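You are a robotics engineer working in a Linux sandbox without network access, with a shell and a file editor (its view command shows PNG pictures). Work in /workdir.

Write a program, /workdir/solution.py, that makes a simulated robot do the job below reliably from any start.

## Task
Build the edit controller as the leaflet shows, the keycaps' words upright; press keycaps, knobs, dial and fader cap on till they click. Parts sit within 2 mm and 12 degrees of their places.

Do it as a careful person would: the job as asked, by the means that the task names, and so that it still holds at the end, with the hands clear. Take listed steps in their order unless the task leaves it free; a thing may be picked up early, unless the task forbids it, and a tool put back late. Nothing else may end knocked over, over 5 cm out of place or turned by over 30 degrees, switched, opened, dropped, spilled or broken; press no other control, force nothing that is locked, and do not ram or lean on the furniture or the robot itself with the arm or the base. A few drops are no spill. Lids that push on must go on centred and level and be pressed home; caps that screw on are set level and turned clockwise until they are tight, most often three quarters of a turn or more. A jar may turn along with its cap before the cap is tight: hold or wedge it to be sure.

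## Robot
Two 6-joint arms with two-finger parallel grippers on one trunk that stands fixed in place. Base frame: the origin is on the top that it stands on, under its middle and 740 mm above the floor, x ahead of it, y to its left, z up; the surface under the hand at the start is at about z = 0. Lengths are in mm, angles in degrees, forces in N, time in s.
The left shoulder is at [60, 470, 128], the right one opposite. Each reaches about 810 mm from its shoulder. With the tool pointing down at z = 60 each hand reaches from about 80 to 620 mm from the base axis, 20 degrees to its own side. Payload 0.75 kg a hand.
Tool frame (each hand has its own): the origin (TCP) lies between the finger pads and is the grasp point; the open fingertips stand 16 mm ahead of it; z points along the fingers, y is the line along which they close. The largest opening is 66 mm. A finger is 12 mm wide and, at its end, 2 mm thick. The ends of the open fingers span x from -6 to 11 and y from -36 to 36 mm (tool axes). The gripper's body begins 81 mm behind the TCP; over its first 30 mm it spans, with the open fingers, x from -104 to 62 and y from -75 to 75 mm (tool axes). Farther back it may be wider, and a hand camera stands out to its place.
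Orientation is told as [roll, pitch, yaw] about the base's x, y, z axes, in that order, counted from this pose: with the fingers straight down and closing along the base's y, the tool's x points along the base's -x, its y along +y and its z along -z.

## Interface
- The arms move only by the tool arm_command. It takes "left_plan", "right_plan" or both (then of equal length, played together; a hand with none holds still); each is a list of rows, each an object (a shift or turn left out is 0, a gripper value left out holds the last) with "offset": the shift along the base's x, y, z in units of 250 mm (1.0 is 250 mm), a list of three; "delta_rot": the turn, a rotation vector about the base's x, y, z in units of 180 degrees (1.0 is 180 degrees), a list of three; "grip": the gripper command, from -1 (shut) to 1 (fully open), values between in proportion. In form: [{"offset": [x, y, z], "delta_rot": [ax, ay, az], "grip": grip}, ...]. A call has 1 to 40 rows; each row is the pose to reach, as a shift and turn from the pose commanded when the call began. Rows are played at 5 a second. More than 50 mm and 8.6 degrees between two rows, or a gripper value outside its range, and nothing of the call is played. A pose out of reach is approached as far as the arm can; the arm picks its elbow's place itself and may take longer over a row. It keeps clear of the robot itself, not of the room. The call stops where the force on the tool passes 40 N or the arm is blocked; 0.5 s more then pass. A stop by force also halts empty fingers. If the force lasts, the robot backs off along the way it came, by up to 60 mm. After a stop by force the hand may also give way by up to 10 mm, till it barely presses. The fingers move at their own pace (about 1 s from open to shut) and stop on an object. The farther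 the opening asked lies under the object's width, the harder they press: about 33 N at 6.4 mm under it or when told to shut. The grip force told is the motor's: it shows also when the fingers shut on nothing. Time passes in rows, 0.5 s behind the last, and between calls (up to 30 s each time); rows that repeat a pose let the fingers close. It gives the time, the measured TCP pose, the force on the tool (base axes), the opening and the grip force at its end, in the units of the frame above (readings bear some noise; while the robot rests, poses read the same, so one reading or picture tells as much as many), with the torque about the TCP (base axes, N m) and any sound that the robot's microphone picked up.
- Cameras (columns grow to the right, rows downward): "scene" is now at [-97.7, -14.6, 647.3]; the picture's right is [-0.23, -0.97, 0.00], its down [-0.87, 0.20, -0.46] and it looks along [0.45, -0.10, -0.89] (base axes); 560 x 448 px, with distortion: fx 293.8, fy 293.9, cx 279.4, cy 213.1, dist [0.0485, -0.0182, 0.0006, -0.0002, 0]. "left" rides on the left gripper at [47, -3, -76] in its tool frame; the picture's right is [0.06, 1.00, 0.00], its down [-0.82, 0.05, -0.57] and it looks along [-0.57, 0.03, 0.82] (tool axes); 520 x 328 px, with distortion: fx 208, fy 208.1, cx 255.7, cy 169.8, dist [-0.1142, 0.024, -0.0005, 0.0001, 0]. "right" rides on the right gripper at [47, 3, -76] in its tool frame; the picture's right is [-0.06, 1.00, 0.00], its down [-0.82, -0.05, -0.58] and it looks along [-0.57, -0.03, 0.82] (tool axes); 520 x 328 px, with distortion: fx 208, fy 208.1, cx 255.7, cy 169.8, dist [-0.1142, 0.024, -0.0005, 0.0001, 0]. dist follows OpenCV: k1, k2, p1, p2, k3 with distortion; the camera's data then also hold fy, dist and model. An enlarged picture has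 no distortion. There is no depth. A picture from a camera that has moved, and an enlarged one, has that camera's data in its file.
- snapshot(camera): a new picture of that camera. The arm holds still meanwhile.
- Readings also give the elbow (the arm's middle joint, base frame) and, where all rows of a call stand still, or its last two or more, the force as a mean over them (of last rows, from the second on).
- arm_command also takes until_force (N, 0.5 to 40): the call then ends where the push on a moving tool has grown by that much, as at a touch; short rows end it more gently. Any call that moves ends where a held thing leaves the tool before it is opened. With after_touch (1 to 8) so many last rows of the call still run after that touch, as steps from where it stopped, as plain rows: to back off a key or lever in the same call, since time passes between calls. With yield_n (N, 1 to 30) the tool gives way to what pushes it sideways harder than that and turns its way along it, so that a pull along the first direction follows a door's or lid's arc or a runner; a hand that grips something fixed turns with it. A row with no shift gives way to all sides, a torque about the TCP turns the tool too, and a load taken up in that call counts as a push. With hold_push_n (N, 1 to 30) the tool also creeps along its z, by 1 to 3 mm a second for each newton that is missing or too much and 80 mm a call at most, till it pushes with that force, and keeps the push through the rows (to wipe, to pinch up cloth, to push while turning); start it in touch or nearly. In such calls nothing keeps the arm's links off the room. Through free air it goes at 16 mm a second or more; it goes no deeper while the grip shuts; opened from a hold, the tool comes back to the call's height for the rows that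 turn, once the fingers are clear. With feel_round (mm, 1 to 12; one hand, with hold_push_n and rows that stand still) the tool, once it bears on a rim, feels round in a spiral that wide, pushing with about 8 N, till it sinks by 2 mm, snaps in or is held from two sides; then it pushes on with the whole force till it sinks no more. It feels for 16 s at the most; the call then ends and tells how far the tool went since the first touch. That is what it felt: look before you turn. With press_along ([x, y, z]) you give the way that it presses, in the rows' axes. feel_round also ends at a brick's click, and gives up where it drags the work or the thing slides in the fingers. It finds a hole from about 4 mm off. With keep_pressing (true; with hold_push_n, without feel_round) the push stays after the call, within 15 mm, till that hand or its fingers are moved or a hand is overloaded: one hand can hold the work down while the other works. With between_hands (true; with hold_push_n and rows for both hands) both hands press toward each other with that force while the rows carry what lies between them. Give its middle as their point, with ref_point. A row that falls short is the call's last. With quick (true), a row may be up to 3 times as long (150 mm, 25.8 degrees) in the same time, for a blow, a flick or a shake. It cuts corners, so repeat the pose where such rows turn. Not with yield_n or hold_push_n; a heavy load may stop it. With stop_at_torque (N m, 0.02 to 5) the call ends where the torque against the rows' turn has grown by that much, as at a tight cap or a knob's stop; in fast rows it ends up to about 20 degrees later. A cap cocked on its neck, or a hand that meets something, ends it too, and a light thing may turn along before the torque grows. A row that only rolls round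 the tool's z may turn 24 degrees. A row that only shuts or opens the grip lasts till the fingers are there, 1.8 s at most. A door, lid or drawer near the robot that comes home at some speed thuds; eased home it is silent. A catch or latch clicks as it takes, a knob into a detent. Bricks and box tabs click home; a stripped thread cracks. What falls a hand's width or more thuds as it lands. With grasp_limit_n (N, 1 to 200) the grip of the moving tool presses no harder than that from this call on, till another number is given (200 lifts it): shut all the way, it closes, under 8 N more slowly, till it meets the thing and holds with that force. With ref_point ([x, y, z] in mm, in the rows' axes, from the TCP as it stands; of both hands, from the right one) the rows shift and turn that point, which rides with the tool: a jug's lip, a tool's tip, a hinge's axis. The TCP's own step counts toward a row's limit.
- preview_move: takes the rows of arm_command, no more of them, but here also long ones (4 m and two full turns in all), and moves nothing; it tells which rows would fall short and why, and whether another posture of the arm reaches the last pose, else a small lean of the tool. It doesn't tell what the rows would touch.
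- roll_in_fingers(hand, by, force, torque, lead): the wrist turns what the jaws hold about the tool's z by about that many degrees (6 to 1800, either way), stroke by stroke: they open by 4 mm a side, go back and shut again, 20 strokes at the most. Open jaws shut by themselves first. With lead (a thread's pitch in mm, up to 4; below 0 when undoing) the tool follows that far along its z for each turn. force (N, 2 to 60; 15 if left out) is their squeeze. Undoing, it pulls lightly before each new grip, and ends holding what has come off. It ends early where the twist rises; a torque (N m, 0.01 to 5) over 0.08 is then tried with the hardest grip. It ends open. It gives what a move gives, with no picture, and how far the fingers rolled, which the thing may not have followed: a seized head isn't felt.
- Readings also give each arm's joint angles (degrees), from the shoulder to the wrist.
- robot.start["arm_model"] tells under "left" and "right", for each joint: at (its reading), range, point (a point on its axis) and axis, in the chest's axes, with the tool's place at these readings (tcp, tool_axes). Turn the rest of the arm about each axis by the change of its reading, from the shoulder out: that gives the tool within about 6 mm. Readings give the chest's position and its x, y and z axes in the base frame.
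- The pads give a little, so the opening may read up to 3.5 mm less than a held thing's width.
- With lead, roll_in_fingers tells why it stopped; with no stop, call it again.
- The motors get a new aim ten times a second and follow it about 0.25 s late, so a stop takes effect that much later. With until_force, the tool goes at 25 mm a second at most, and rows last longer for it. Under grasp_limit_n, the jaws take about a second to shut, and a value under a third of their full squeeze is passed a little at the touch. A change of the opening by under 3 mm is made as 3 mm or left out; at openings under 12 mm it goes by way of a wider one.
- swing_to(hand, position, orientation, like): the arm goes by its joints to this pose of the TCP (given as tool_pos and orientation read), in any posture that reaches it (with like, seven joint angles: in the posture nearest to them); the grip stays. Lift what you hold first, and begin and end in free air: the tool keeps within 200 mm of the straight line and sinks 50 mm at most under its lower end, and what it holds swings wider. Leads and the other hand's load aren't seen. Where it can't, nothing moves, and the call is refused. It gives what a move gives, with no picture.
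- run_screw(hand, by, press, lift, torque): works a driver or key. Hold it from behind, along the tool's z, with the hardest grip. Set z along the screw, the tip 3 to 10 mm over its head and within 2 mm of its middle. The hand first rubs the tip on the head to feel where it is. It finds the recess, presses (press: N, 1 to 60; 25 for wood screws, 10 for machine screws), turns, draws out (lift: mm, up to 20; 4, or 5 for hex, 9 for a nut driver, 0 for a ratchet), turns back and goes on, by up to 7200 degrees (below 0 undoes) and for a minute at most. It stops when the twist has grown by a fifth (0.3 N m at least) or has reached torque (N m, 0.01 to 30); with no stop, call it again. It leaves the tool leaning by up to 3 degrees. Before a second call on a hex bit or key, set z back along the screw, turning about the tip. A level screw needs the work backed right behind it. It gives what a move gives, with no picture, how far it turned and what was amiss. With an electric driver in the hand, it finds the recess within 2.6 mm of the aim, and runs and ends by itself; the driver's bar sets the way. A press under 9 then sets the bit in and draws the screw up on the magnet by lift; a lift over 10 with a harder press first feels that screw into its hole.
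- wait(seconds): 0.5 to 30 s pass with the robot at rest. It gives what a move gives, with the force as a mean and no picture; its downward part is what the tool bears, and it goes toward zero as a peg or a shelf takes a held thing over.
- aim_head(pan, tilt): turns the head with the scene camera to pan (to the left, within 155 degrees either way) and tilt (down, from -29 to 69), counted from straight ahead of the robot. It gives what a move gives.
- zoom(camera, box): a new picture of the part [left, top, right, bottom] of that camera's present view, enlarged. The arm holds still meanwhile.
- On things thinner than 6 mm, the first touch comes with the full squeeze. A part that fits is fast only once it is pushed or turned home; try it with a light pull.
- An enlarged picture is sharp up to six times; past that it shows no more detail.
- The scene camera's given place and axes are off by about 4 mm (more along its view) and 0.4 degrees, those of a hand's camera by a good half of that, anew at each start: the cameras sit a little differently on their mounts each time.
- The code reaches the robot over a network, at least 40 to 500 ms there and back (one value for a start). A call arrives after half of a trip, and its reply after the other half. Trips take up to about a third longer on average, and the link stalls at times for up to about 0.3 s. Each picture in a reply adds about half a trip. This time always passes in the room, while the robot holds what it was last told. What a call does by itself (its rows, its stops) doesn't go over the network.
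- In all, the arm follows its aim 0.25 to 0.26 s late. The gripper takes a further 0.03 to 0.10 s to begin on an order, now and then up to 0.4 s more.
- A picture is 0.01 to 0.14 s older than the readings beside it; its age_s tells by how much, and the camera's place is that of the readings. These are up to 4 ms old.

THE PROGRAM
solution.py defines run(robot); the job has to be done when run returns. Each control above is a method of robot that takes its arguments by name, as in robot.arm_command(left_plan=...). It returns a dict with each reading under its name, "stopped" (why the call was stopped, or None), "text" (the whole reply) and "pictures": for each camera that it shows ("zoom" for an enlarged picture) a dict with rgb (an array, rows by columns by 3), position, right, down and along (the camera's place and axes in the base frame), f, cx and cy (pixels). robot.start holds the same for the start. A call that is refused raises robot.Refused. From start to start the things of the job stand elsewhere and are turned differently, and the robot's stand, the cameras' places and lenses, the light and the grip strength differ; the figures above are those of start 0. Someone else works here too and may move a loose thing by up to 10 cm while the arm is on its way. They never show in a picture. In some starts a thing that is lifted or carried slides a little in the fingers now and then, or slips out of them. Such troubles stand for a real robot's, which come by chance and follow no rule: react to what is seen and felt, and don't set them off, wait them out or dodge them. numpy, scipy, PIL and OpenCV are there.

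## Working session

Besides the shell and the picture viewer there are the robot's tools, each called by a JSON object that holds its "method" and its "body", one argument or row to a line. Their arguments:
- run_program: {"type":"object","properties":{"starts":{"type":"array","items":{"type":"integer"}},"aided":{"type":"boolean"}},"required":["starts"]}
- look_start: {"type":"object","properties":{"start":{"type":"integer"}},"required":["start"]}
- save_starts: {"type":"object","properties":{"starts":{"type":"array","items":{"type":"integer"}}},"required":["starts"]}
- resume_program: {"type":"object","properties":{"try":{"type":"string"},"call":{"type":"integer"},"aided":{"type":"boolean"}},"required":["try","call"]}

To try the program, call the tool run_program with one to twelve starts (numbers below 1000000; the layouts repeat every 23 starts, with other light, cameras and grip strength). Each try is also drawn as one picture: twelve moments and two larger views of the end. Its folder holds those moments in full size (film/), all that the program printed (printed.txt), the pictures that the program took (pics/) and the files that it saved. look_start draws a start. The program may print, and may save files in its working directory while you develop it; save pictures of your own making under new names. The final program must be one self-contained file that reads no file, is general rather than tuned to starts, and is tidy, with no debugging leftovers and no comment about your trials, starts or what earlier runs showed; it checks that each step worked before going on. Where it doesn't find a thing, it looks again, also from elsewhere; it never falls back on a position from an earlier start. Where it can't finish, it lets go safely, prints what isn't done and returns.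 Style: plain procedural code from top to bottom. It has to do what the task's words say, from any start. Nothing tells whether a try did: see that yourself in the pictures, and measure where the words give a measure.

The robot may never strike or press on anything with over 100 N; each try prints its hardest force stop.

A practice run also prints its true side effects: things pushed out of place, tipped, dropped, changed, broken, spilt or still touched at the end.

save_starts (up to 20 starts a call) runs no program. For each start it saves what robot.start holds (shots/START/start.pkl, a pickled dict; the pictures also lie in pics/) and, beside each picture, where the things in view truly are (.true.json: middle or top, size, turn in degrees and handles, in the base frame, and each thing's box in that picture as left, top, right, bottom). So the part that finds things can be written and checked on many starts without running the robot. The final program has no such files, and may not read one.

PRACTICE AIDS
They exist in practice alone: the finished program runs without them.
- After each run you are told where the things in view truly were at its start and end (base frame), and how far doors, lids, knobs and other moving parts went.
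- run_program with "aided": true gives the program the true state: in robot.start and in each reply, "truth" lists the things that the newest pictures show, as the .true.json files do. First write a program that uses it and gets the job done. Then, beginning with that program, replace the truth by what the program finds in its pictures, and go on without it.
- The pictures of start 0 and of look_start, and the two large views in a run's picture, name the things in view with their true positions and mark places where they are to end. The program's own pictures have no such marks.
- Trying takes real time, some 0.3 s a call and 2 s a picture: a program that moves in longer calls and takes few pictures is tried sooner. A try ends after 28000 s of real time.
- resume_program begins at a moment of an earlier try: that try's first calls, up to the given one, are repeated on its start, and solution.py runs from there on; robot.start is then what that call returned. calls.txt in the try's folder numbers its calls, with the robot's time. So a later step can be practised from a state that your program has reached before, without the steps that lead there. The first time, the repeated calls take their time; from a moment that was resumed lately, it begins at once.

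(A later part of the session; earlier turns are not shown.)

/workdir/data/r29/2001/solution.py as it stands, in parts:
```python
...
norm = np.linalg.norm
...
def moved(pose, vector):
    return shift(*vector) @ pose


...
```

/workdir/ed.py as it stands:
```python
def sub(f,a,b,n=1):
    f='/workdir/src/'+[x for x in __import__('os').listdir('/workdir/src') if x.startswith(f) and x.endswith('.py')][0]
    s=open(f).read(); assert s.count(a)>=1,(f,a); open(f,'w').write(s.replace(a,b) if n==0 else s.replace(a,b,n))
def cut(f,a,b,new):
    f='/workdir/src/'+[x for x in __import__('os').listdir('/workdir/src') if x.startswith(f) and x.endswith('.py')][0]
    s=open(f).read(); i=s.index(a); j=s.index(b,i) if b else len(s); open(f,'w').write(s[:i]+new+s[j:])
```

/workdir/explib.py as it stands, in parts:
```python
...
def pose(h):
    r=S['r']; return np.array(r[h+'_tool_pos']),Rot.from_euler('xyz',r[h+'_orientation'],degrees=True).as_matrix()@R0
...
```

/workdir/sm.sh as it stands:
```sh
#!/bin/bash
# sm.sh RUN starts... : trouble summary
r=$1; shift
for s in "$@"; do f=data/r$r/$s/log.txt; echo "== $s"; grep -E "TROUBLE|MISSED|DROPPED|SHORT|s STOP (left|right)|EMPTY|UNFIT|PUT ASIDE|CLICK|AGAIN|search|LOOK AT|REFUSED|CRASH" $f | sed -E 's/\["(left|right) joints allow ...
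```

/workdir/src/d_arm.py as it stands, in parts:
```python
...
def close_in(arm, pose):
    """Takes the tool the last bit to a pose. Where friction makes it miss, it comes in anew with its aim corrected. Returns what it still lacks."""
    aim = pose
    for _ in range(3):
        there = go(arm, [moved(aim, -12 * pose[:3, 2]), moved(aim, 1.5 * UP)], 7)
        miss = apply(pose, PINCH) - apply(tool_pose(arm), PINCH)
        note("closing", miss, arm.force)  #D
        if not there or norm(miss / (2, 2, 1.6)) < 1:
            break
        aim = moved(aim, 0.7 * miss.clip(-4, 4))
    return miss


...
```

```bash
cd /workdir && python3 - <<'EOF'
from ed import *
sub('d_arm','moved(aim, -12 * pose[:3, 2])','moved(aim, -9 * pose[:3, 2])')
sub('d_arm','if not there or norm(miss / (2, 2, 1.6)) < 1:','if not there or miss @ pose[:3, 2] > 5 or norm(miss / (2, 2, 1.6)) < 1:')
EOF
cat build.py; python3 build.py; time python3 t_mock.py 0 8 2>&1 | tail -12; cp solution.py data/solution_030.py
```

```text
import glob,sys,re
s=''.join(open(f).read() for f in sorted(glob.glob('/workdir/src/*.py')))
if '--final' in sys.argv: s=''.join(l for l in s.splitlines(True) if not l.rstrip().endswith('#D'))
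else:
    for f in ['/workdir/debug.py']+sys.argv[1:]: s+='\n\n'+open(f).read()
s=s.rstrip()+'\n'
compile(s,'solution.py','exec'); open('/workdir/solution.py','w').write(s); print(s.count('\n'),'lines')
1706 lines
Still running in the background as job /tmp/bash_jobs.1000/5f9cf4e7bdc1 (pid 5510).
```

```bash
cd /workdir && ps aux | grep t_mock | head; cat t_mock.py | head -70
```

```text
agent     5736  0.0  0.0   4320  2652 ?        S    04:37   0:00 grep t_mock
# kinematic mock with random faults: only finds crashes
import dev,traceback,collections
from dev import *
S=pickle.load(open('data/scene.pkl','rb')); PARTS=pickle.load(open('data/parts.pkl','rb'))
class Mock:
    class Refused(Exception): pass
    def __init__(s,n):
        s.start=pickle.load(open(f'shots/{n}/start.pkl','rb')); s.r=dict(s.start); s.cmd={}; s.n=0; s.shut={}
        for h in SHOULDERS:
            ro,p,y=s.r[h+'_orientation']; s.cmd[h]=chain(h,solve(h,frame(rz(y)@ry(p)@rx(ro)@DOWN,s.r[h+'_tool_pos']))-SAG)[0]
    def rep(s,h,stop=None):
        T=chain(h,solve(h,s.cmd[h])+SAG)[0]; s.r=dict(s.r,stopped=stop,heard='snap' if rng.random()<.15 else None)
        s.r[h+'_tool_pos']=T[:3,3]; s.r[h+'_orientation']=Rotation.from_matrix(T[:3,:3]@DOWN).as_euler('xyz',degrees=True); return s.r
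    def arm_command(s,**k):
        s.n+=1; (key,rows),=k.items(); h=key[:-5]; a=T0=s.cmd[h]; assert 0<len(rows)<=40
        for r in rows:
            b=frame(turn(np.array(r['delta_rot'])*180)@T0[:3,:3],T0[:3,3]+250*np.array(r['offset']))
            assert np.isfinite(b).all() and norm((a-b)[:3,3])<50 and norm(turn_vector(inv(a)@b))<8.6; a=b
            if 'grip' in r:
                arm=[x for x in CELL[0].arms if x.hand==h][0]; g=(r['grip']+1)*33
                s.r[h+'_finger_gap']=g if g>0 else arm.width-1 if rng.random()>P else 0
        if s.r[h+'_finger_gap']<40 and rng.random()<P/15: s.r[h+'_finger_gap']=0
        s.cmd[h]=a
        if rng.random()<P/15: s.cmd[h]=chain(h,solve(h,a)+SAG)[0]; return s.rep(h,'force')
        return s.rep(h)
    def swing_to(s,hand,position,orientation):
        ro,p,y=orientation; s.cmd[hand]=frame(rz(y)@ry(p)@rx(ro)@DOWN,position); return s.rep(hand)
    def aim_head(s,**k): return s.r
    def zoom(s,camera,box):
        a=[x for x in CELL[0].arms if x.hand==camera][0]; T=chain(camera,a.joints)[0]@inv(a.camera_to_tool)
        return dict(pictures=dict(zoom=dict(s.start['pictures'][camera],f=400,position=T[:3,3],right=T[:3,0],down=T[:3,1],along=T[:3,2])))
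def ffit(view,shape,guess,*a,**k): return guess@twist(rng.normal(0,.3,6)),(.9 if rng.random()>P*2 else .3),np.eye(6)*.01
def fparts(cell,view,kinds):
    for k,pose in PARTS[N]:
        k=KINDS[k]
        if k in kinds and missing(cell,k)>0 and rng.random()>P and not any(norm((p.pose-pose)[:3,3])<15 for p in cell.parts):
            if rng.random()<P/3: pose=cell.case@shift(rng.uniform(-100,0),rng.uniform(-50,50),0)
            cell.parts.append(Record(kind=k,pose=pose,known=rng.random()>.2,looks=[],seen_close=False))
def fview(cell):
    CELL[:]=[cell]
    for arm in cell.arms: park(arm)
    cell.board,cell.case=S[N][1],S[N][2]; return None if rng.random()<P else as_view(cell.robot.start['pictures']['scene'])
dev.fit,dev.find_parts,dev.head_view=ffit,fparts,fview
dev.calibrate=lambda *a:True; dev.read_faces=lambda v,k,p:(p,rng.random()>P,.8); dev.locate=lambda *a:(None,0); dev.leads=lambda *a:[]
dev.watched=lambda r:r; dev.heard=lambda a:''; dev.wide_picture=lambda r:0
C=collections.Counter(); dev.note=lambda t,*a,**k:C.update([t]); CELL=[]
_plan=dev.plan
def tplan(cell,parts,step,few):
    t=time.time(); m=_plan(cell,parts,step,few)
    if time.time()-t>3: print('slow plan',round(time.time()-t),parts[0].kind.name,len(parts),middle(parts[0]),parts[0].pose[2,2],apply(inv(cell.case),middle(parts[0])),untwist(cell.case),STEPS.index(step),m and m.cost,flush=True)
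    return m
dev.plan=tplan
for seed in range(int(sys.argv[1]),int(sys.argv[2])):
    rng=np.random.default_rng(seed); N=list(PARTS)[seed%len(PARTS)]; P=(0,.03,.08)[seed%3]; t0=time.time(); C.clear()
    try: run(Mock(N))
    except Exception: traceback.print_exc(limit=-3)
    print(seed,N,P,round(time.time()-t0),{k:v for k,v in C.items() if k.isupper() and k!='CREEP' or k=='search'},flush=True)
```

```bash
cd /workdir && kill 5515; sleep 2; cat /tmp/bash_jobs.1000/5f9cf4e7bdc1/stdout | tail -14 | cut -c1-260
```

```text
compile(s,'solution.py','exec'); open('/workdir/solution.py','w').write(s); print(s.count('\n'),'lines')
1706 lines
2 7 0.08 7 {'MOVE': 40, 'MISSED': 8, 'DROPPED': 2, 'TROUBLE': 3, 'STOP': 2, 'SHORT': 1, 'PUT ASIDE': 1, 'search': 1, 'END': 1}
All parts are mounted.
3 8 0 5 {'MOVE': 22, 'PRESS AGAIN': 1, 'END': 1}
All parts are mounted.
4 10 0.03 6 {'MOVE': 28, 'STOP': 1, 'SHORT': 1, 'PRESS AGAIN': 1, 'END': 1}
slow plan 225 switch 2 [297.92 250.66  28.63] 0.9999823328657581 [-306.11  104.6   -61.69] [167.29 -51.54  36.56  17.66 -14.14 -91.51] 4 None
slow plan 222 switch 2 [298.23 250.97  28.29] 0.9998761650036607 [-306.41  104.77  -62.13] [167.29 -51.54  36.56  17.66 -14.14 -91.51] 4 None
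slow plan 211 switch 2 [298.23 250.97  28.29] 0.9998761650036607 [-306.41  104.77  -62.13] [167.29 -51.54  36.56  17.66 -14.14 -91.51] 4 None
slow plan 122 STOP keycap 1 [ 266.65 -230.88   22.06] 0.999999975966595 [171.34  99.65 -45.64] [167.42 -53.82  35.15  15.53 -14.92 -92.45] 10 None
slow plan 124 STOP keycap 1 [ 266.47 -230.86   21.84] 0.9999992436631137 [171.33  99.41 -45.79] [167.42 -53.82  35.15  15.53 -14.92 -92.45] 10 None
slow plan 125 STOP keycap 1 [ 266.39 -231.24   22.07] 0.9999746288241762 [171.7   99.43 -45.55] [167.42 -53.82  35.15  15.53 -14.92 -92.45] 10 None
slow plan 131 STOP keycap 1 [ 266.85 -231.34   22.43] 0.9999427190254944 [171.77  99.99 -45.35] [167.42 -53.82  35.15  15.53 -14.92 -92.45] 10 None
```

```bash
cd /workdir && timeout 200 python3 t_mock.py 6 12 2>&1 | grep -v "^All" | cut -c1-200 | head; cmp solution.py data/solution_030.py; grep -c in_front solution.py
```

```text
6 15 0 7 {'MOVE': 26, 'PRESS AGAIN': 5, 'END': 1}
7 16 0.03 5 {'MOVE': 21, 'PRESS AGAIN': 2, 'STOP': 1, 'END': 1}
8 18 0.08 7 {'MOVE': 31, 'STOP': 3, 'SHORT': 1, 'MISSED': 5, 'DROPPED': 1, 'PRESS AGAIN': 2, 'TROUBLE': 1, 'END': 1}
9 21 0 4 {'MOVE': 19, 'PRESS AGAIN': 9, 'END': 1}
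10 0 0.03 6 {'MOVE': 30, 'DROPPED': 1, 'TROUBLE': 2, 'STOP': 1, 'SHORT': 1, 'PRESS AGAIN': 1, 'MISSED': 1, 'END': 1}
11 3 0.08 5 {'MOVE': 24, 'MISSED': 1, 'PRESS AGAIN': 1, 'LOOK AT SEAT': 1, 'STOP': 1, 'SHORT': 1, 'END': 1}
2
```

{"method": "run_program", "body": {
  "starts": [2013,2014,2015,2016,2017,2018,2019,2020,2021,2022,2023,2027]
}}

```text
start 2013: the program ran to its end; ended at 1072 s after 620 calls; force stops 0; side effects: none; picture: runs/030_start2013/film.png
truly, at the start (base frame, mm): controller case middle [275.0, -50.0, 37.0], turned -90.0 degrees; key switch middle [156.0, 174.0, 9.0], turned 179.0 degrees; key switch middle [215.0, 195.0, 28.0], turned -102.0 degrees; key switch middle [226.0, 268.0, 28.0], turned -70.0 degrees; key switch middle [226.0, 156.0, 28.0], turned -117.0 degrees; key switch middle [293.0, 184.0, 28.0], turned 74.0 degrees; key switch middle [158.0, -46.0, 9.0], turned -102.0 degrees; shuttle ring middle [334.0, -260.0, 21.0], turned 179.0 degrees; keycap middle [294.0, -319.0, 22.0], turned 28.0 degrees; keycap middle [226.0, -215.0, 22.0], turned 7.0 degrees; keycap middle [293.0, -367.0, 22.0], turned -58.0 degrees; keycap middle [194.0, -338.0, 22.0], turned -165.0 degrees; keycap middle [273.0, -235.0, 22.0], turned -82.0 degrees; keycap middle [215.0, -295.0, 22.0], turned -94.0 degrees; jog dial middle [342.0, -340.0, 25.0], turned -90.0 degrees; encoder knob middle [270.0, 143.0, 24.0], turned -118.0 degrees
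truly, at the end (base frame, mm): controller case middle [275.0, -50.0, 37.0], turned -90.0 degrees; key switch middle [249.0, 50.0, 47.0], turned -90.0 degrees; key switch middle [301.0, -22.0, 47.0], turned 0.0 degrees; key switch middle [301.0, 14.0, 47.0], turned 180.0 degrees; key switch middle [301.0, 50.0, 47.0], turned 0.0 degrees; shuttle ring middle [252.0, -136.0, 48.0], turned -178.0 degrees; keycap middle [301.0, 50.0, 61.0], turned -90.0 degrees; keycap middle [301.0, 14.0, 61.0], turned -90.0 degrees; keycap middle [301.0, -22.0, 61.0], turned -90.0 degrees; keycap middle [249.0, 50.0, 61.0], turned -90.0 degrees; keycap middle [249.0, 14.0, 61.0], turned -90.0 degrees; keycap middle [249.0, -22.0, 61.0], turned -90.0 degrees; jog dial middle [253.0, -135.0, 58.0], turned -92.0 degrees; encoder knob middle [319.0, -114.0, 53.0], turned -170.0 degrees; encoder knob middle [319.0, -158.0, 53.0], turned 80.0 degrees; fader cap middle [283.0, -68.0, 52.0], turned -90.0 degrees
All parts are mounted.
607 1067s END 17

start 2014: the program ran to its end; ended at 1077 s after 561 calls; force stops 0; side effects: none; picture: runs/030_start2014/film.png
truly, at the start (base frame, mm): controller case middle [275.0, -50.0, 37.0], turned -90.0 degrees; key switch middle [338.0, 270.0, 28.0], turned 9.0 degrees; key switch middle [218.0, 242.0, 28.0], turned 6.0 degrees; key switch middle [275.0, 194.0, 28.0], turned 146.0 degrees; key switch middle [163.0, 108.0, 9.0], turned 41.0 degrees; key switch middle [300.0, 119.0, 28.0], turned 164.0 degrees; key switch middle [273.0, 255.0, 28.0], turned -80.0 degrees; shuttle ring middle [350.0, -250.0, 21.0], turned -90.0 degrees; keycap middle [273.0, -295.0, 22.0], turned -99.0 degrees; keycap middle [230.0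, -272.0, 22.0], turned 83.0 degrees; keycap middle [194.0, -221.0, 22.0], turned -70.0 degrees; keycap middle [231.0, -369.0, 22.0], turned -28.0 degrees; keycap middle [344.0, -314.0, 22.0], turned 159.0 degrees; keycap middle [228.0, -318.0, 22.0], turned 174.0 degrees; jog dial middle [344.0, -368.0, 25.0], turned 10.0 degrees; encoder knob middle [335.0, 135.0, 24.0], turned -90.0 degrees
truly, at the end (base frame, mm): controller case middle [275.0, -50.0, 37.0], turned -90.0 degrees; key switch middle [249.0, 50.0, 47.0], turned 0.0 degrees; key switch middle [249.0, 14.0, 47.0], turned 180.0 degrees; key switch middle [301.0, 14.0, 47.0], turned 90.0 degrees; key switch middle [301.0, -22.0, 47.0], turned 0.0 degrees; shuttle ring middle [253.0, -136.0, 48.0], turned -89.0 degrees; keycap middle [301.0, 50.0, 61.0], turned -90.0 degrees; keycap middle [301.0, 14.0, 61.0], turned -90.0 degrees; keycap middle [301.0, -22.0, 61.0], turned -90.0 degrees; keycap middle [249.0, 50.0, 61.0], turned -90.0 degrees; keycap middle [249.0, 14.0, 61.0], turned -91.0 degrees; keycap middle [249.0, -22.0, 61.0], turned -90.0 degrees; jog dial middle [253.0, -135.0, 58.0], turned 39.0 degrees; encoder knob middle [319.0, -158.0, 53.0], turned -147.0 degrees; encoder knob middle [319.0, -114.0, 53.0], turned 172.0 degrees; fader cap middle [283.0, -68.0, 52.0], turned 90.0 degrees
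All parts are mounted.
548 1068s END 17

start 2015: the program ran to its end; ended at 1281 s after 636 calls; force stops 0; side effects: none; picture: runs/030_start2015/film.png
truly, at the start (base frame, mm): controller case middle [179.0, -58.0, 32.0], turned -93.0 degrees; key switch middle [150.0, 133.0, 9.0], turned 93.0 degrees; key switch middle [218.0, 176.0, 28.0], turned -29.0 degrees; key switch middle [245.0, 257.0, 28.0], turned -77.0 degrees; key switch middle [342.0, -111.0, 28.0], turned -75.0 degrees; key switch middle [262.0, 200.0, 28.0], turned 138.0 degrees; key switch middle [302.0, 245.0, 28.0], turned -153.0 degrees; shuttle ring middle [350.0, -250.0, 21.0], turned -90.0 degrees; keycap middle [332.0, -162.0, 22.0], turned -164.0 degrees; keycap middle [306.0, -47.0, 22.0], turned 104.0 degrees; keycap middle [217.0, -241.0, 22.0], turned 94.0 degrees; keycap middle [280.0, -300.0, 22.0], turned -136.0 degrees; keycap middle [273.0, -235.0, 22.0], turned -82.0 degrees; keycap middle [192.0, -327.0, 22.0], turned -13.0 degrees; jog dial middle [342.0, -340.0, 25.0], turned -90.0 degrees; encoder knob middle [318.0, 112.0, 24.0], turned 139.0 degrees
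truly, at the end (base frame, mm): controller case middle [174.0, -59.0, 31.0], turned -92.0 degrees; key switch middle [148.0, 6.0, 38.0], turned -92.0 degrees; key switch middle [149.0, 42.0, 38.0], turned -92.0 degrees; key switch middle [198.0, -31.0, 46.0], turned -92.0 degrees; key switch middle [199.0, 5.0, 46.0], turned 88.0 degrees; key switch middle [200.0, 40.0, 46.0], turned 178.0 degrees; shuttle ring middle [147.0, -143.0, 39.0], turned -67.0 degrees; keycap middle [198.0, 40.0, 60.0], turned -92.0 degrees; keycap middle [197.0, 5.0, 60.0], turned -92.0 degrees; keycap middle [196.0, -31.0, 60.0], turned -92.0 degrees; keycap middle [147.0, 42.0, 52.0], turned -92.0 degrees; keycap middle [146.0, 6.0, 52.0], turned -92.0 degrees; keycap middle [144.0, -30.0, 51.0], turned -92.0 degrees; jog dial middle [146.0, -143.0, 49.0], turned -32.0 degrees; encoder knob middle [211.0, -168.0, 53.0], turned 63.0 degrees; encoder knob middle [213.0, -124.0, 54.0], turned 67.0 degrees
All parts are mounted.
623 1270s END 17

start 2016: the program ran to its end; ended at 1244 s after 625 calls; force stops 0; side effects: none; picture: runs/030_start2016/film.png
truly, at the start (base frame, mm): controller case middle [219.0, -65.0, 35.0], turned -150.0 degrees; key switch middle [121.0, 89.0, 9.0], turned -153.0 degrees; key switch middle [147.0, 186.0, 9.0], turned -60.0 degrees; key switch middle [242.0, 261.0, 28.0], turned 55.0 degrees; key switch middle [226.0, 175.0, 28.0], turned 170.0 degrees; key switch middle [234.0, 101.0, 28.0], turned 29.0 degrees; key switch middle [350.0, 91.0, 28.0], turned -102.0 degrees; shuttle ring middle [350.0, -250.0, 21.0], turned -90.0 degrees; keycap middle [273.0, -295.0, 22.0], turned -99.0 degrees; keycap middle [199.0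, -218.0, 22.0], turned 108.0 degrees; keycap middle [235.0, -349.0, 22.0], turned 45.0 degrees; keycap middle [174.0, -376.0, 12.0], turned -73.0 degrees; keycap middle [273.0, -235.0, 22.0], turned -82.0 degrees; keycap middle [215.0, -295.0, 22.0], turned -94.0 degrees; jog dial middle [342.0, -340.0, 25.0], turned -90.0 degrees; encoder knob middle [343.0, 254.0, 24.0], turned 104.0 degrees
truly, at the end (base frame, mm): controller case middle [217.0, -66.0, 34.0], turned -149.0 degrees; key switch middle [290.0, 7.0, 48.0], turned 31.0 degrees; key switch middle [254.0, -74.0, 46.0], turned -149.0 degrees; key switch middle [316.0, -37.0, 48.0], turned 121.0 degrees; key switch middle [285.0, -56.0, 47.0], turned 31.0 degrees; shuttle ring middle [133.0, -91.0, 43.0], turned -53.0 degrees; keycap middle [315.0, -37.0, 63.0], turned -149.0 degrees; keycap middle [284.0, -56.0, 61.0], turned -149.0 degrees; keycap middle [254.0, -74.0, 60.0], turned -149.0 degrees; keycap middle [289.0, 7.0, 62.0], turned -149.0 degrees; keycap middle [258.0, -11.0, 61.0], turned -150.0 degrees; keycap middle [227.0, -29.0, 59.0], turned -149.0 degrees; jog dial middle [132.0, -90.0, 53.0], turned -32.0 degrees; encoder knob middle [146.0, -158.0, 48.0], turned 88.0 degrees; encoder knob middle [184.0, -136.0, 49.0], turned 70.0 degrees; fader cap middle [205.0, -82.0, 50.0], turned 30.0 degrees
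All parts are mounted.
612 1235s END 17

start 2017: the program ran to its end; ended at 836 s after 571 calls; force stops 0; side effects: none; picture: runs/030_start2017/film.png
truly, at the start (base frame, mm): controller case middle [275.0, -50.0, 37.0], turned -90.0 degrees; key switch middle [249.0, 250.0, 28.0], turned -73.0 degrees; key switch middle [237.0, 194.0, 28.0], turned -55.0 degrees; key switch middle [194.0, 249.0, 28.0], turned 138.0 degrees; key switch middle [271.0, 110.0, 28.0], turned -130.0 degrees; key switch middle [286.0, 253.0, 28.0], turned -101.0 degrees; key switch middle [323.0, 106.0, 28.0], turned 157.0 degrees; shuttle ring middle [350.0, -250.0, 21.0], turned -90.0 degrees; keycap middle [273.0, -295.0, 22.0], turned -99.0 degrees; keycap middle [191.0, -259.0, 22.0], turned 30.0 degrees; keycap middle [279.0, -338.0, 22.0], turned 50.0 degrees; keycap middle [215.0, -355.0, 22.0], turned -104.0 degrees; keycap middle [273.0, -235.0, 22.0], turned -82.0 degrees; keycap middle [194.0, -307.0, 22.0], turned 21.0 degrees; jog dial middle [331.0, -358.0, 25.0], turned 100.0 degrees; encoder knob middle [169.0, 176.0, 10.0], turned 90.0 degrees
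truly, at the end (base frame, mm): controller case middle [275.0, -50.0, 37.0], turned -90.0 degrees; key switch middle [301.0, -22.0, 47.0], turned 0.0 degrees; key switch middle [249.0, -22.0, 47.0], turned 90.0 degrees; key switch middle [249.0, 50.0, 47.0], turned 180.0 degrees; key switch middle [249.0, 14.0, 47.0], turned -180.0 degrees; shuttle ring middle [253.0, -136.0, 48.0], turned -84.0 degrees; keycap middle [301.0, 50.0, 61.0], turned -90.0 degrees; keycap middle [301.0, 14.0, 61.0], turned -90.0 degrees; keycap middle [301.0, -22.0, 61.0], turned -90.0 degrees; keycap middle [249.0, 50.0, 61.0], turned -90.0 degrees; keycap middle [249.0, 14.0, 61.0], turned -89.0 degrees; keycap middle [249.0, -22.0, 61.0], turned -90.0 degrees; jog dial middle [253.0, -135.0, 58.0], turned 134.0 degrees; encoder knob middle [319.0, -158.0, 53.0], turned 118.0 degrees; encoder knob middle [319.0, -114.0, 53.0], turned -104.0 degrees; fader cap middle [283.0, -68.0, 52.0], turned -88.0 degrees
All parts are mounted.
558 834s END 17

start 2018: the program ran to its end; ended at 1104 s after 603 calls; force stops 0; side effects: none; picture: runs/030_start2018/film.png
truly, at the start (base frame, mm): controller case middle [244.0, -32.0, 37.0], turned 147.0 degrees; key switch middle [219.0, 158.0, 28.0], turned -109.0 degrees; key switch middle [156.0, 196.0, 9.0], turned 79.0 degrees; key switch middle [216.0, 216.0, 28.0], turned 91.0 degrees; key switch middle [273.0, 135.0, 28.0], turned -75.0 degrees; key switch middle [273.0, 195.0, 28.0], turned -96.0 degrees; key switch middle [234.0, 258.0, 28.0], turned -164.0 degrees; shuttle ring middle [350.0, -250.0, 21.0], turned -90.0 degrees; keycap middle [275.0, -274.0, 22.0], turned 84.0 degrees; keycap middle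 [196.0, -244.0, 22.0], turned -110.0 degrees; keycap middle [285.0, -360.0, 22.0], turned -165.0 degrees; keycap middle [241.0, -332.0, 22.0], turned 149.0 degrees; keycap middle [332.0, -190.0, 22.0], turned -55.0 degrees; keycap middle [214.0, -195.0, 22.0], turned -118.0 degrees; jog dial middle [349.0, -312.0, 25.0], turned 87.0 degrees; encoder knob middle [324.0, 129.0, 24.0], turned 85.0 degrees
truly, at the end (base frame, mm): controller case middle [242.0, -32.0, 37.0], turned 146.0 degrees; key switch middle [310.0, -110.0, 48.0], turned -124.0 degrees; key switch middle [309.0, -47.0, 49.0], turned 146.0 degrees; key switch middle [280.0, -90.0, 47.0], turned 146.0 degrees; shuttle ring middle [183.0, 32.0, 47.0], turned -26.0 degrees; keycap middle [310.0, -110.0, 62.0], turned 146.0 degrees; keycap middle [279.0, -90.0, 62.0], turned 146.0 degrees; keycap middle [250.0, -70.0, 61.0], turned 146.0 degrees; keycap middle [338.0, -67.0, 64.0], turned 146.0 degrees; keycap middle [308.0, -47.0, 64.0], turned 146.0 degrees; keycap middle [278.0, -27.0, 63.0], turned 146.0 degrees; jog dial middle [183.0, 33.0, 57.0], turned 114.0 degrees; encoder knob middle [127.0, -10.0, 49.0], turned 46.0 degrees; encoder knob middle [164.0, -34.0, 50.0], turned -163.0 degrees; fader cap middle [222.0, -29.0, 51.0], turned -33.0 degrees; edit controller leaflet middle [566.0, -371.0, 133.0], turned -80.0 degrees
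All parts are mounted.
590 1097s END 17

start 2019: the program ran to its end; ended at 1957 s after 1139 calls; force stops 0; side effects: none; picture: runs/030_start2019/film.png
truly, at the start (base frame, mm): controller case middle [200.0, -57.0, 34.0], turned -132.0 degrees; key switch middle [225.0, 159.0, 28.0], turned -98.0 degrees; key switch middle [226.0, 127.0, 28.0], turned 95.0 degrees; key switch middle [166.0, 121.0, 9.0], turned -112.0 degrees; key switch middle [273.0, 135.0, 28.0], turned -75.0 degrees; key switch middle [324.0, 143.0, 28.0], turned -66.0 degrees; key switch middle [286.0, 247.0, 28.0], turned -96.0 degrees; shuttle ring middle [350.0, -250.0, 21.0], turned -90.0 degrees; keycap middle [273.0, -295.0, 22.0], turned -99.0 degrees; keycap middle [215.0, -235.0, 22.0], turned -78.0 degrees; keycap middle [273.0, -355.0, 22.0], turned -85.0 degrees; keycap middle [169.0, -353.0, 12.0], turned -100.0 degrees; keycap middle [273.0, -235.0, 22.0], turned -82.0 degrees; keycap middle [215.0, -295.0, 22.0], turned -94.0 degrees; jog dial middle [345.0, -366.0, 25.0], turned 135.0 degrees; encoder knob middle [199.0, 198.0, 24.0], turned 131.0 degrees
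truly, at the end (base frame, mm): controller case middle [195.0, -60.0, 34.0], turned -131.0 degrees; key switch middle [279.0, -2.0, 53.0], turned -41.0 degrees; key switch middle [240.0, 32.0, 49.0], turned -41.0 degrees; key switch middle [231.0, -56.0, 48.0], turned 139.0 degrees; shuttle ring middle [122.0, -110.0, 38.0], turned -68.0 degrees; keycap middle [277.0, -2.0, 67.0], turned -131.0 degrees; keycap middle [254.0, -29.0, 65.0], turned -131.0 degrees; keycap middle [230.0, -56.0, 62.0], turned -131.0 degrees; keycap middle [238.0, 32.0, 63.0], turned -131.0 degrees; keycap middle [215.0, 5.0, 61.0], turned -131.0 degrees; keycap middle [191.0, -22.0, 58.0], turned -131.0 degrees; jog dial middle [121.0, -109.0, 48.0], turned -173.0 degrees; encoder knob middle [184.0, -137.0, 49.0], turned 96.0 degrees; encoder knob middle [155.0, -170.0, 46.0], turned 114.0 degrees; fader cap middle [188.0, -79.0, 49.0], turned 49.0 degrees; edit controller leaflet middle [562.0, -397.0, 133.0], turned -82.0 degrees
All parts are mounted.
1126 1953s END 17

start 2020: the program ran to its end; ended at 1035 s after 607 calls; force stops 0; side effects: none; picture: runs/030_start2020/film.png
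truly, at the start (base frame, mm): controller case middle [237.0, -41.0, 37.0], turned 137.0 degrees; key switch middle [153.0, 197.0, 9.0], turned 69.0 degrees; key switch middle [232.0, 122.0, 28.0], turned -141.0 degrees; key switch middle [220.0, 267.0, 28.0], turned 127.0 degrees; key switch middle [272.0, 151.0, 28.0], turned -6.0 degrees; key switch middle [273.0, 195.0, 28.0], turned -96.0 degrees; key switch middle [291.0, 255.0, 28.0], turned 22.0 degrees; shuttle ring middle [350.0, -250.0, 21.0], turned -90.0 degrees; keycap middle [273.0, -295.0, 22.0], turned -99.0 degrees; keycap middle [215.0, -235.0, 22.0], turned -78.0 degrees; keycap middle [273.0, -355.0, 22.0], turned -85.0 degrees; keycap middle [196.0, -355.0, 22.0], turned 63.0 degrees; keycap middle [273.0, -235.0, 22.0], turned -82.0 degrees; keycap middle [215.0, -295.0, 22.0], turned -94.0 degrees; jog dial middle [342.0, -340.0, 25.0], turned -90.0 degrees; encoder knob middle [236.0, 192.0, 24.0], turned 31.0 degrees
truly, at the end (base frame, mm): controller case middle [236.0, -41.0, 37.0], turned 136.0 degrees; key switch middle [265.0, -104.0, 47.0], turned 136.0 degrees; key switch middle [290.0, -129.0, 47.0], turned 46.0 degrees; key switch middle [239.0, -79.0, 47.0], turned -134.0 degrees; key switch middle [300.0, -67.0, 47.0], turned 136.0 degrees; key switch middle [326.0, -91.0, 47.0], turned -44.0 degrees; shuttle ring middle [189.0, 33.0, 48.0], turned -43.0 degrees; keycap middle [290.0, -129.0, 61.0], turned 136.0 degrees; keycap middle [265.0, -104.0, 61.0], turned 136.0 degrees; keycap middle [239.0, -79.0, 61.0], turned 136.0 degrees; keycap middle [326.0, -91.0, 61.0], turned 136.0 degrees; keycap middle [300.0, -67.0, 61.0], turned 136.0 degrees; keycap middle [274.0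, -42.0, 61.0], turned 136.0 degrees; jog dial middle [190.0, 33.0, 58.0], turned -44.0 degrees; encoder knob middle [160.0, -29.0, 53.0], turned 10.0 degrees; encoder knob middle [128.0, 1.0, 53.0], turned -131.0 degrees
All parts are mounted.
594 1032s END 17

start 2021: the program ran to its end; ended at 1198 s after 644 calls; force stops 0; side effects: none; picture: runs/030_start2021/film.png
truly, at the start (base frame, mm): controller case middle [228.0, -56.0, 37.0], turned 138.0 degrees; key switch middle [245.0, 115.0, 28.0], turned 18.0 degrees; key switch middle [262.0, 243.0, 28.0], turned -23.0 degrees; key switch middle [212.0, 104.0, 28.0], turned 87.0 degrees; key switch middle [141.0, 147.0, 9.0], turned -116.0 degrees; key switch middle [235.0, 170.0, 28.0], turned -76.0 degrees; key switch middle [274.0, 153.0, 28.0], turned -71.0 degrees; shuttle ring middle [350.0, -250.0, 21.0], turned -90.0 degrees; keycap middle [273.0, -295.0, 22.0], turned -99.0 degrees; keycap middle [195.0, -231.0, 22.0], turned 48.0 degrees; keycap middle [273.0, -355.0, 22.0], turned -85.0 degrees; keycap middle [197.0, -351.0, 22.0], turned 72.0 degrees; keycap middle [290.0, -227.0, 22.0], turned 120.0 degrees; keycap middle [215.0, -295.0, 22.0], turned -94.0 degrees; jog dial middle [346.0, -361.0, 25.0], turned 174.0 degrees; encoder knob middle [321.0, 158.0, 24.0], turned -28.0 degrees
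truly, at the end (base frame, mm): controller case middle [225.0, -57.0, 37.0], turned 138.0 degrees; key switch middle [316.0, -105.0, 51.0], turned -42.0 degrees; key switch middle [228.0, -95.0, 47.0], turned -132.0 degrees; key switch middle [289.0, -81.0, 50.0], turned 48.0 degrees; key switch middle [254.0, -120.0, 48.0], turned -132.0 degrees; key switch middle [281.0, -144.0, 49.0], turned -132.0 degrees; shuttle ring middle [176.0, 16.0, 47.0], turned -76.0 degrees; keycap middle [280.0, -144.0, 63.0], turned 138.0 degrees; keycap middle [254.0, -120.0, 62.0], turned 138.0 degrees; keycap middle [227.0, -95.0, 61.0], turned 138.0 degrees; keycap middle [315.0, -106.0, 65.0], turned 137.0 degrees; keycap middle [289.0, -81.0, 64.0], turned 138.0 degrees; keycap middle [262.0, -57.0, 63.0], turned 138.0 degrees; jog dial middle [176.0, 16.0, 57.0], turned -163.0 degrees; encoder knob middle [148.0, -47.0, 49.0], turned -75.0 degrees; encoder knob middle [115.0, -17.0, 47.0], turned 44.0 degrees
All parts are mounted.
631 1190s END 17

start 2022: the program ran to its end; ended at 878 s after 572 calls; force stops 0; side effects: none; picture: runs/030_start2022/film.png
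truly, at the start (base frame, mm): controller case middle [266.0, 19.0, 35.0], turned -179.0 degrees; key switch middle [175.0, 239.0, 13.0], turned 163.0 degrees; key switch middle [212.0, 170.0, 28.0], turned 95.0 degrees; key switch middle [215.0, 255.0, 28.0], turned -86.0 degrees; key switch middle [273.0, 135.0, 28.0], turned -75.0 degrees; key switch middle [341.0, 158.0, 28.0], turned -104.0 degrees; key switch middle [286.0, 173.0, 28.0], turned 161.0 degrees; shuttle ring middle [350.0, -250.0, 21.0], turned -90.0 degrees; keycap middle [242.0, -299.0, 22.0], turned 20.0 degrees; keycap middle [172.0, -221.0, 12.0], turned -2.0 degrees; keycap middle [340.0, -134.0, 22.0], turned -87.0 degrees; keycap middle [165.0, -157.0, 12.0], turned -78.0 degrees; keycap middle [246.0, -81.0, 22.0], turned -58.0 degrees; keycap middle [267.0, -209.0, 22.0], turned 147.0 degrees; jog dial middle [338.0, -358.0, 25.0], turned -13.0 degrees; encoder knob middle [316.0, -177.0, 24.0], turned 82.0 degrees
truly, at the end (base frame, mm): controller case middle [265.0, 19.0, 35.0], turned -179.0 degrees; key switch middle [364.0, 47.0, 47.0], turned 91.0 degrees; key switch middle [292.0, 45.0, 46.0], turned 91.0 degrees; key switch middle [365.0, -6.0, 47.0], turned -179.0 degrees; key switch middle [328.0, 46.0, 46.0], turned -89.0 degrees; key switch middle [293.0, -7.0, 46.0], turned -179.0 degrees; key switch middle [329.0, -6.0, 46.0], turned -179.0 degrees; shuttle ring middle [179.0, 39.0, 45.0], turned -57.0 degrees; keycap middle [365.0, -6.0, 61.0], turned -179.0 degrees; keycap middle [329.0, -6.0, 60.0], turned -179.0 degrees; keycap middle [293.0, -7.0, 60.0], turned -179.0 degrees; keycap middle [364.0, 47.0, 61.0], turned -179.0 degrees; keycap middle [328.0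, 46.0, 60.0], turned -179.0 degrees; keycap middle [292.0, 45.0, 60.0], turned -179.0 degrees; jog dial middle [179.0, 40.0, 55.0], turned 51.0 degrees; encoder knob middle [201.0, -26.0, 50.0], turned 115.0 degrees
All parts are mounted.
559 876s END 17

start 2023: the program ran to its end; ended at 995 s after 646 calls; force stops 0; side effects: none; picture: runs/030_start2023/film.png
truly, at the start (base frame, mm): controller case middle [275.0, -50.0, 37.0], turned -90.0 degrees; key switch middle [170.0, -93.0, 9.0], turned 47.0 degrees; key switch middle [236.0, 134.0, 28.0], turned 147.0 degrees; key switch middle [290.0, 269.0, 28.0], turned 111.0 degrees; key switch middle [151.0, 150.0, 9.0], turned 113.0 degrees; key switch middle [298.0, 176.0, 28.0], turned -112.0 degrees; key switch middle [268.0, 233.0, 28.0], turned -153.0 degrees; shuttle ring middle [350.0, -250.0, 21.0], turned -90.0 degrees; keycap middle [273.0, -295.0, 22.0], turned -99.0 degrees; keycap middle [171.0, -201.0, 12.0], turned -19.0 degrees; keycap middle [273.0, -355.0, 22.0], turned -85.0 degrees; keycap middle [229.0, -341.0, 22.0], turned 87.0 degrees; keycap middle [289.0, -210.0, 22.0], turned -41.0 degrees; keycap middle [162.0, -294.0, 7.0], turned 10.0 degrees; jog dial middle [342.0, -340.0, 25.0], turned -90.0 degrees; encoder knob middle [335.0, 135.0, 24.0], turned -90.0 degrees
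truly, at the end (base frame, mm): controller case middle [275.0, -50.0, 37.0], turned -90.0 degrees; key switch middle [301.0, -22.0, 47.0], turned 180.0 degrees; key switch middle [249.0, 14.0, 47.0], turned 90.0 degrees; key switch middle [301.0, 14.0, 47.0], turned 180.0 degrees; key switch middle [301.0, 50.0, 47.0], turned 180.0 degrees; shuttle ring middle [252.0, -136.0, 48.0], turned -92.0 degrees; keycap middle [301.0, 50.0, 61.0], turned -90.0 degrees; keycap middle [301.0, 14.0, 61.0], turned -90.0 degrees; keycap middle [301.0, -22.0, 61.0], turned -90.0 degrees; keycap middle [249.0, 50.0, 61.0], turned -90.0 degrees; keycap middle [249.0, 14.0, 61.0], turned -90.0 degrees; keycap middle [249.0, -22.0, 61.0], turned -90.0 degrees; jog dial middle [253.0, -135.0, 58.0], turned -63.0 degrees; encoder knob middle [319.0, -158.0, 53.0], turned -168.0 degrees; encoder knob middle [319.0, -114.0, 53.0], turned -175.0 degrees; fader cap middle [283.0, -68.0, 52.0], turned -90.0 degrees
All parts are mounted.
633 993s END 17

start 2027: the program ran to its end; ended at 1224 s after 716 calls; force stops 0; side effects: none; picture: runs/030_start2027/film.png
truly, at the start (base frame, mm): controller case middle [232.0, -69.0, 37.0], turned 97.0 degrees; key switch middle [265.0, 240.0, 28.0], turned 152.0 degrees; key switch middle [290.0, 109.0, 28.0], turned 0.0 degrees; key switch middle [148.0, 126.0, 9.0], turned 78.0 degrees; key switch middle [344.0, 212.0, 28.0], turned 80.0 degrees; key switch middle [191.0, 208.0, 28.0], turned -73.0 degrees; key switch middle [264.0, 148.0, 28.0], turned 140.0 degrees; shuttle ring middle [350.0, -250.0, 21.0], turned -90.0 degrees; keycap middle [273.0, -295.0, 22.0], turned -99.0 degrees; keycap middle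 [170.0, -270.0, 12.0], turned -152.0 degrees; keycap middle [259.0, -359.0, 22.0], turned 106.0 degrees; keycap middle [215.0, -355.0, 22.0], turned -104.0 degrees; keycap middle [273.0, -235.0, 22.0], turned -82.0 degrees; keycap middle [198.0, -308.0, 22.0], turned -159.0 degrees; jog dial middle [342.0, -340.0, 25.0], turned -90.0 degrees; encoder knob middle [329.0, 114.0, 24.0], turned 178.0 degrees
truly, at the end (base frame, mm): controller case middle [231.0, -70.0, 37.0], turned 97.0 degrees; key switch middle [209.0, -101.0, 47.0], turned -83.0 degrees; key switch middle [265.0, -130.0, 47.0], turned -174.0 degrees; key switch middle [268.0, -166.0, 47.0], turned -83.0 degrees; key switch middle [217.0, -172.0, 47.0], turned 97.0 degrees; key switch middle [213.0, -136.0, 47.0], turned -83.0 degrees; shuttle ring middle [243.0, 17.0, 48.0], turned -44.0 degrees; keycap middle [217.0, -172.0, 61.0], turned 97.0 degrees; keycap middle [213.0, -136.0, 61.0], turned 97.0 degrees; keycap middle [209.0, -101.0, 61.0], turned 96.0 degrees; keycap middle [268.0, -166.0, 61.0], turned 97.0 degrees; keycap middle [264.0, -130.0, 61.0], turned 96.0 degrees; keycap middle [260.0, -95.0, 61.0], turned 97.0 degrees; jog dial middle [243.0, 17.0, 58.0], turned -54.0 degrees; encoder knob middle [180.0, -11.0, 53.0], turned 155.0 degrees; encoder knob middle [175.0, 32.0, 53.0], turned 136.0 degrees
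All parts are mounted.
703 1221s END 17
```

```bash
cd /workdir; mkdir -p data/r30; S="$(seq 2013 2023) 2027"; for s in $S; do cp -r runs/030_start$s data/r30/$s; done; ./sm.sh 30 $S | cut -c1-420; python3 - <<'EOF'
import glob,re,numpy as np
seq=[]
for f in glob.glob('/workdir/data/r30/*/log.txt'):
    cur=[]
    for l in open(f):
        if ' closing ' in l: cur.append(np.linalg.norm(np.array([float(x) for x in re.findall(r'-?\d+\.\d*',l.split('closing')[1])][:3])/(2,2,1.6)))
        if 'closed in' in l: seq.append(cur); cur=[]
print(np.bincount([len(s) for s in seq])); print([np.round(s,1).tolist() for s in seq if len(s)>1])
EOF
```

```text
== 2013
 tries: 00000101000101010101000101 | hold 0.57 0.58 0.63 | case 0.73 0.78 0.78 | see 0.65 0.66 0.69 | after 0.66 0.68 | cal 7 8 | clicks 10
== 2014
 tries: 00000000010001000001 | hold 0.56 0.62 0.66 | case 0.76 0.77 0.77 | see 0.59 0.66 0.68 | after 0.66 0.74 | cal 7 8 | clicks 10
== 2015
 tries: 0101010100010101010123456789012001010101 | hold 0.54 0.54 0.57 | case 0.76 0.77 0.77 | see 0.67 0.67 0.68 | after 0.63 0.70 | cal 8 8 | clicks 10
== 2016
405 849s MISSED ; tries: 000000000101000010101012 | hold 0.55 0.56 0.57 | case 0.69 0.73 0.75 | see 0.12 0.33 0.57 | after 0.63 0.66 | cal 7 8 | clicks 10
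== 2017
105 133s MISSED ; tries: 000100000100010100000 | hold 0.52 0.58 0.61 | case 0.72 0.75 0.75 | see 0.05 0.17 0.66 | after 0.55 0.62 | cal 7 8 | clicks 10
== 2018
493 925s AGAIN [-0.2 0. 7.4] [-0.8 -0.8 2. ] 2.64; tries: 01010010101000010001010001 | hold 0.55 0.64 0.65 | case 0.73 0.74 0.75 | see 0.50 0.74 0.74 | after 0.70 0.72 | cal 8 7 | clicks 10
== 2019
223 346s AGAIN [-0. -0.5 6.7] [1.2 1. 3.1] 3.67;244 387s PRESS AGAIN IN keycap [4.6 -5. ];344 593s TROUBLE True;417 727s PUT ASIDE MARK keycap 18;434 756s TROUBLE True;449 763s PUT ASIDE MARK keycap 18;461 829s MISSED ;502 939s TROUBLE True;647 1209s MISSED ;686 1275s MISSED ;708 1299s MISSED ;730 1321s MISSED ;752 1345s MISSED ;970 1700s MISSED ; tries: 000010100120123456789101112130123456780100012010101010101230101
== 2020
527 924s PRESS AGAIN knob [2.5 -5.1]; tries: 000000000010000010101 | hold 0.56 0.57 0.62 | case 0.73 0.74 0.75 | see 0.16 0.25 0.46 | after 0.71 0.72 | cal 8 8 | clicks 10
== 2021
183 334s MISSED ;284 525s MISSED ;492 930s PRESS AGAIN PLAY keycap [-1.8 5.1]; tries: 0101010120001000001001000 | hold 0.56 0.58 0.58 | case 0.76 0.76 0.76 | see 0.11 0.68 0.69 | after 0.48 0.56 | cal 7 8 | clicks 10
== 2022
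108 146s MISSED ; tries: 010000010100000100100101 | hold 0.54 0.54 0.57 | case 0.69 0.77 0.77 | see 0.02 0.55 0.58 | after 0.66 0.72 | cal 8 8 | clicks 10
== 2023
 tries: 000001001010012001000001 | hold 0.57 0.61 0.68 | case 0.76 0.79 0.79 | see 0.56 0.66 0.66 | after 0.70 0.70 | cal 7 8 | clicks 10
== 2027
487 870s MISSED ;600 1046s AGAIN [-0.8 0.6 7.8] [0. -0.9 2.6] 2.51;627 1087s AGAIN [-0.2 0.7 7.9] [-1. -1.7 2.4] 1.32; tries: 012010101010120101010101010000120 | hold 0.53 0.57 0.58 | case 0.74 0.74 0.75 | see 0.70 0.70 0.73 | after 0.71 0.71 | cal 7 8 | clicks 10
[  0  24 192  69]
[[1.7, 0.5], [1.7, 0.4], [2.1, 0.3], [1.7, 0.4], [2.2, 0.7], [1.1, 0.9], [2.3, 0.5], [2.7, 0.6], [2.4, 1.1, 0.3], [2.8, 1.3, 0.4], [1.0, 0.6], [2.2, 0.6], [1.2, 0.5], [2.4, 0.9], [3.1, 1.1, 0.4], [3.2, 1.6, 0.5], [2.9, 1.3, 0.5], [3.4, 1.4, 0.4], [3.6, 1.1, 0.6], [3.1, 0.4], [3.6, 0.7], [3.5, 2.1, 0.3], [2.1, 0.9], [2.4, 0.3], [1.6, 1.1, 1.0], [2.8, 0.6], [1.3, 1.0, 0.6], [3.5, 0.6], [3.2, 1.0], [2.9, 0.6], [1.6, 1.5, 0.2], [1.8, 0.6], [2.3, 1.2, 0.4], [2.6, 0.3], [2.0, 1.2, 0.6], [1.5, 0.9], [1.8, 1.4, 0.4], [1.6, 0.2], [2.7, 0.6], [2.8, 0.3], [1.9, 1.5, 0.5], [2.6, 1.4, 0.9], [1.8, 1.2, 0.6], [1.9, 0.5], [2.5, 0.6], [1.8, 0.9], [2.3, 1.3, 0.8], [2.1, 0.3], [1.1, 0.8], [2.5, 0.5], [1.4, 0.5], [1.2, 1.4, 0.8], [1.7, 0.4], [2.2, 0.4], [2.3, 0.7], [1.0, 1.2, 1.2], [1.8, 1.3, 0.4], [1.4, 0.8], [2.2, 0.7], [2.2, 0.6], [2.0, 0.3], [1.1, 0.3], [1.8, 1.6, 0.6], [2.2, 0.8], [2.5, 0.6], [2.3, 1.0], [2.9, 1.1, 0.3], [2.7, 1.3, 0.5], [2.1, 1.0], [3.0, 1.5, 0.1], [2.0, 0.9], [2.5, 0.5], [1.8, 0.6], [1.5, 1.1, 0.4], [2.6, 0.6], [3.0, 1.2, 0.3], [2.4, 0.6], [1.8, 0.5], [1.9, 1.2, 0.2], [2.3, 0.5], [2.0, 0.9], [1.6, 0.4], [2.1, 0.5], [2.3, 0.6], [1.7, 0.3], [2.7, 0.9], [2.1, 1.1, 0.1], [2.5, 1.1, 0.3], [2.3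, 0.4], [2.3, 0.9], [2.1, 0.6], [1.6, 0.9], [1.4, 0.7], [2.1, 0.5], [1.2, 0.7], [2.1, 0.5], [2.4, 1.1, 0.4], [2.3, 0.7], [1.4, 0.9], [1.0, 5.0, 2.7], [2.5, 0.7], [2.4, 0.9], [1.9, 0.8], [2.0, 1.1, 0.5], [2.5, 1.1, 0.5], [2.0, 1.2, 0.5], [2.5, 0.5], [2.2, 0.8], [2.2, 0.9], [2.5, 0.6], [2.4, 0.6], [2.8, 0.6], [2.2, 0.9], [1.9, 0.9], [1.7, 1.1, 0.5], [2.0, 0.8], [1.6, 0.9], [2.5, 0.3], [2.9, 0.8], [2.3, 1.1, 0.2], [2.4, 0.3], [1.6, 0.5], [2.1, 0.7], [2.4, 0.9], [2.5, 1.0, 0.2], [2.1, 1.0], [2.5, 1.0, 0.4], [2.0, 1.0, 0.5], [2.7, 1.5, 0.8], [2.2, 0.5], [1.9, 1.3, 0.8], [2.2, 0.5], [1.9, 0.3], [2.6, 1.1, 0.2], [2.8, 0.9], [2.0, 0.8], [2.1, 0.5], [1.6, 0.5], [2.3, 0.6], [1.9, 0.6], [2.1, 0.7], [2.1, 0.7], [2.4, 0.6], [1.9, 0.2], [2.2, 0.9], [2.0, 0.9], [2.2, 1.2, 0.5], [2.9, 0.8], [2.9, 0.9], [2.8, 0.8], [3.0, 1.3, 0.4], [2.2, 1.1, 0.1], [1.7, 0.8], [1.8, 0.7], [1.9, 0.5], [1.6, 0.4], [1.9, 0.5], [2.7, 0.8], [2.7, 0.8], [2.2, 0.5], [2.1, 0.9], [2.2, 0.7], [2.6, 0.4], [2.0, 1.2, 0.6], [1.7, 1.0], [2.2, 0.4], [2.3, 0.9], [1.5, 0.6], [3.1, 0.5], [2.5, 0.9], [2.4, 0.6], [2.4, 1.0], [1.5, 1.3, 0.6], [1.4, 0.6], [1.7, 0.6], [1.6, 3.9, 2.6], [2.0, 0.5], [2.2, 0.7], [2.1, 1.4, 0.8], [1.4, 0.5], [2.0, 0.4], [2.1, 0.5], [1.9, 0.2], [2.4, 0.9], [1.8, 1.4, 1.3], [2.2, 0.2], [2.4, 0.4], [1.9, 1.6, 0.5], [2.3, 0.3], [2.5, 0.8], [1.8, 1.2, 1.2], [2.6, 1.1, 0.9], [2.0, 0.4], [2.5, 1.3, 0.2], [1.8, 0.6], [1.6, 1.6, 0.6], [1.3, 1.0], [1.1, 1.5, 0.6], [2.3, 0.6], [1.5, 1.5, 1.3], [2.6, 0.4], [1.8, 0.7], [2.2, 0.5], [1.9, 0.4], [1.6, 0.8], [1.2, 0.4], [1.9, 0.6], [1.6, 0.7], [1.7, 0.5], [1.7, 1.9, 0.3], [2.6, 0.3], [2.6, 0.8], [3.1, 1.2, 0.7], [2.2, 1.2, 1.0], [2.7, 0.8], [2.8, 0.6], [2.4, 1.4, 0.1], [2.2, 0.7], [2.2, 0.5], [2.7, 0.9], [2.9, 1.3, 0.2], [2.8, 0.7], [1.9, 0.8], [2.1, 1.1, 0.1], [2.7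, 0.2], [1.6, 1.2, 0.4], [2.4, 0.4], [2.4, 1.0], [2.5, 0.7], [2.3, 0.9], [1.7, 0.2], [2.3, 1.3, 0.7], [1.0, 1.2, 0.3], [1.6, 0.6], [1.5, 0.6], [2.3, 0.5], [2.6, 0.6], [1.8, 0.6], [1.9, 0.4], [1.7, 0.5], [2.2, 1.0], [1.8, 1.0], [1.3, 0.8], [2.7, 0.7], [2.2, 0.8], [2.2, 0.8], [2.6, 0.6], [1.2, 3.4, 1.1], [2.3, 0.7], [2.3, 0.7], [2.2, 0.5], [2.7, 0.9], [2.1, 1.1, 0.4], [2.5, 0.3], [1.9, 1.0], [2.6, 0.9], [2.9, 0.1], [2.6, 0.8], [2.4, 0.9], [3.0, 0.5], [2.8, 0.6]]
```

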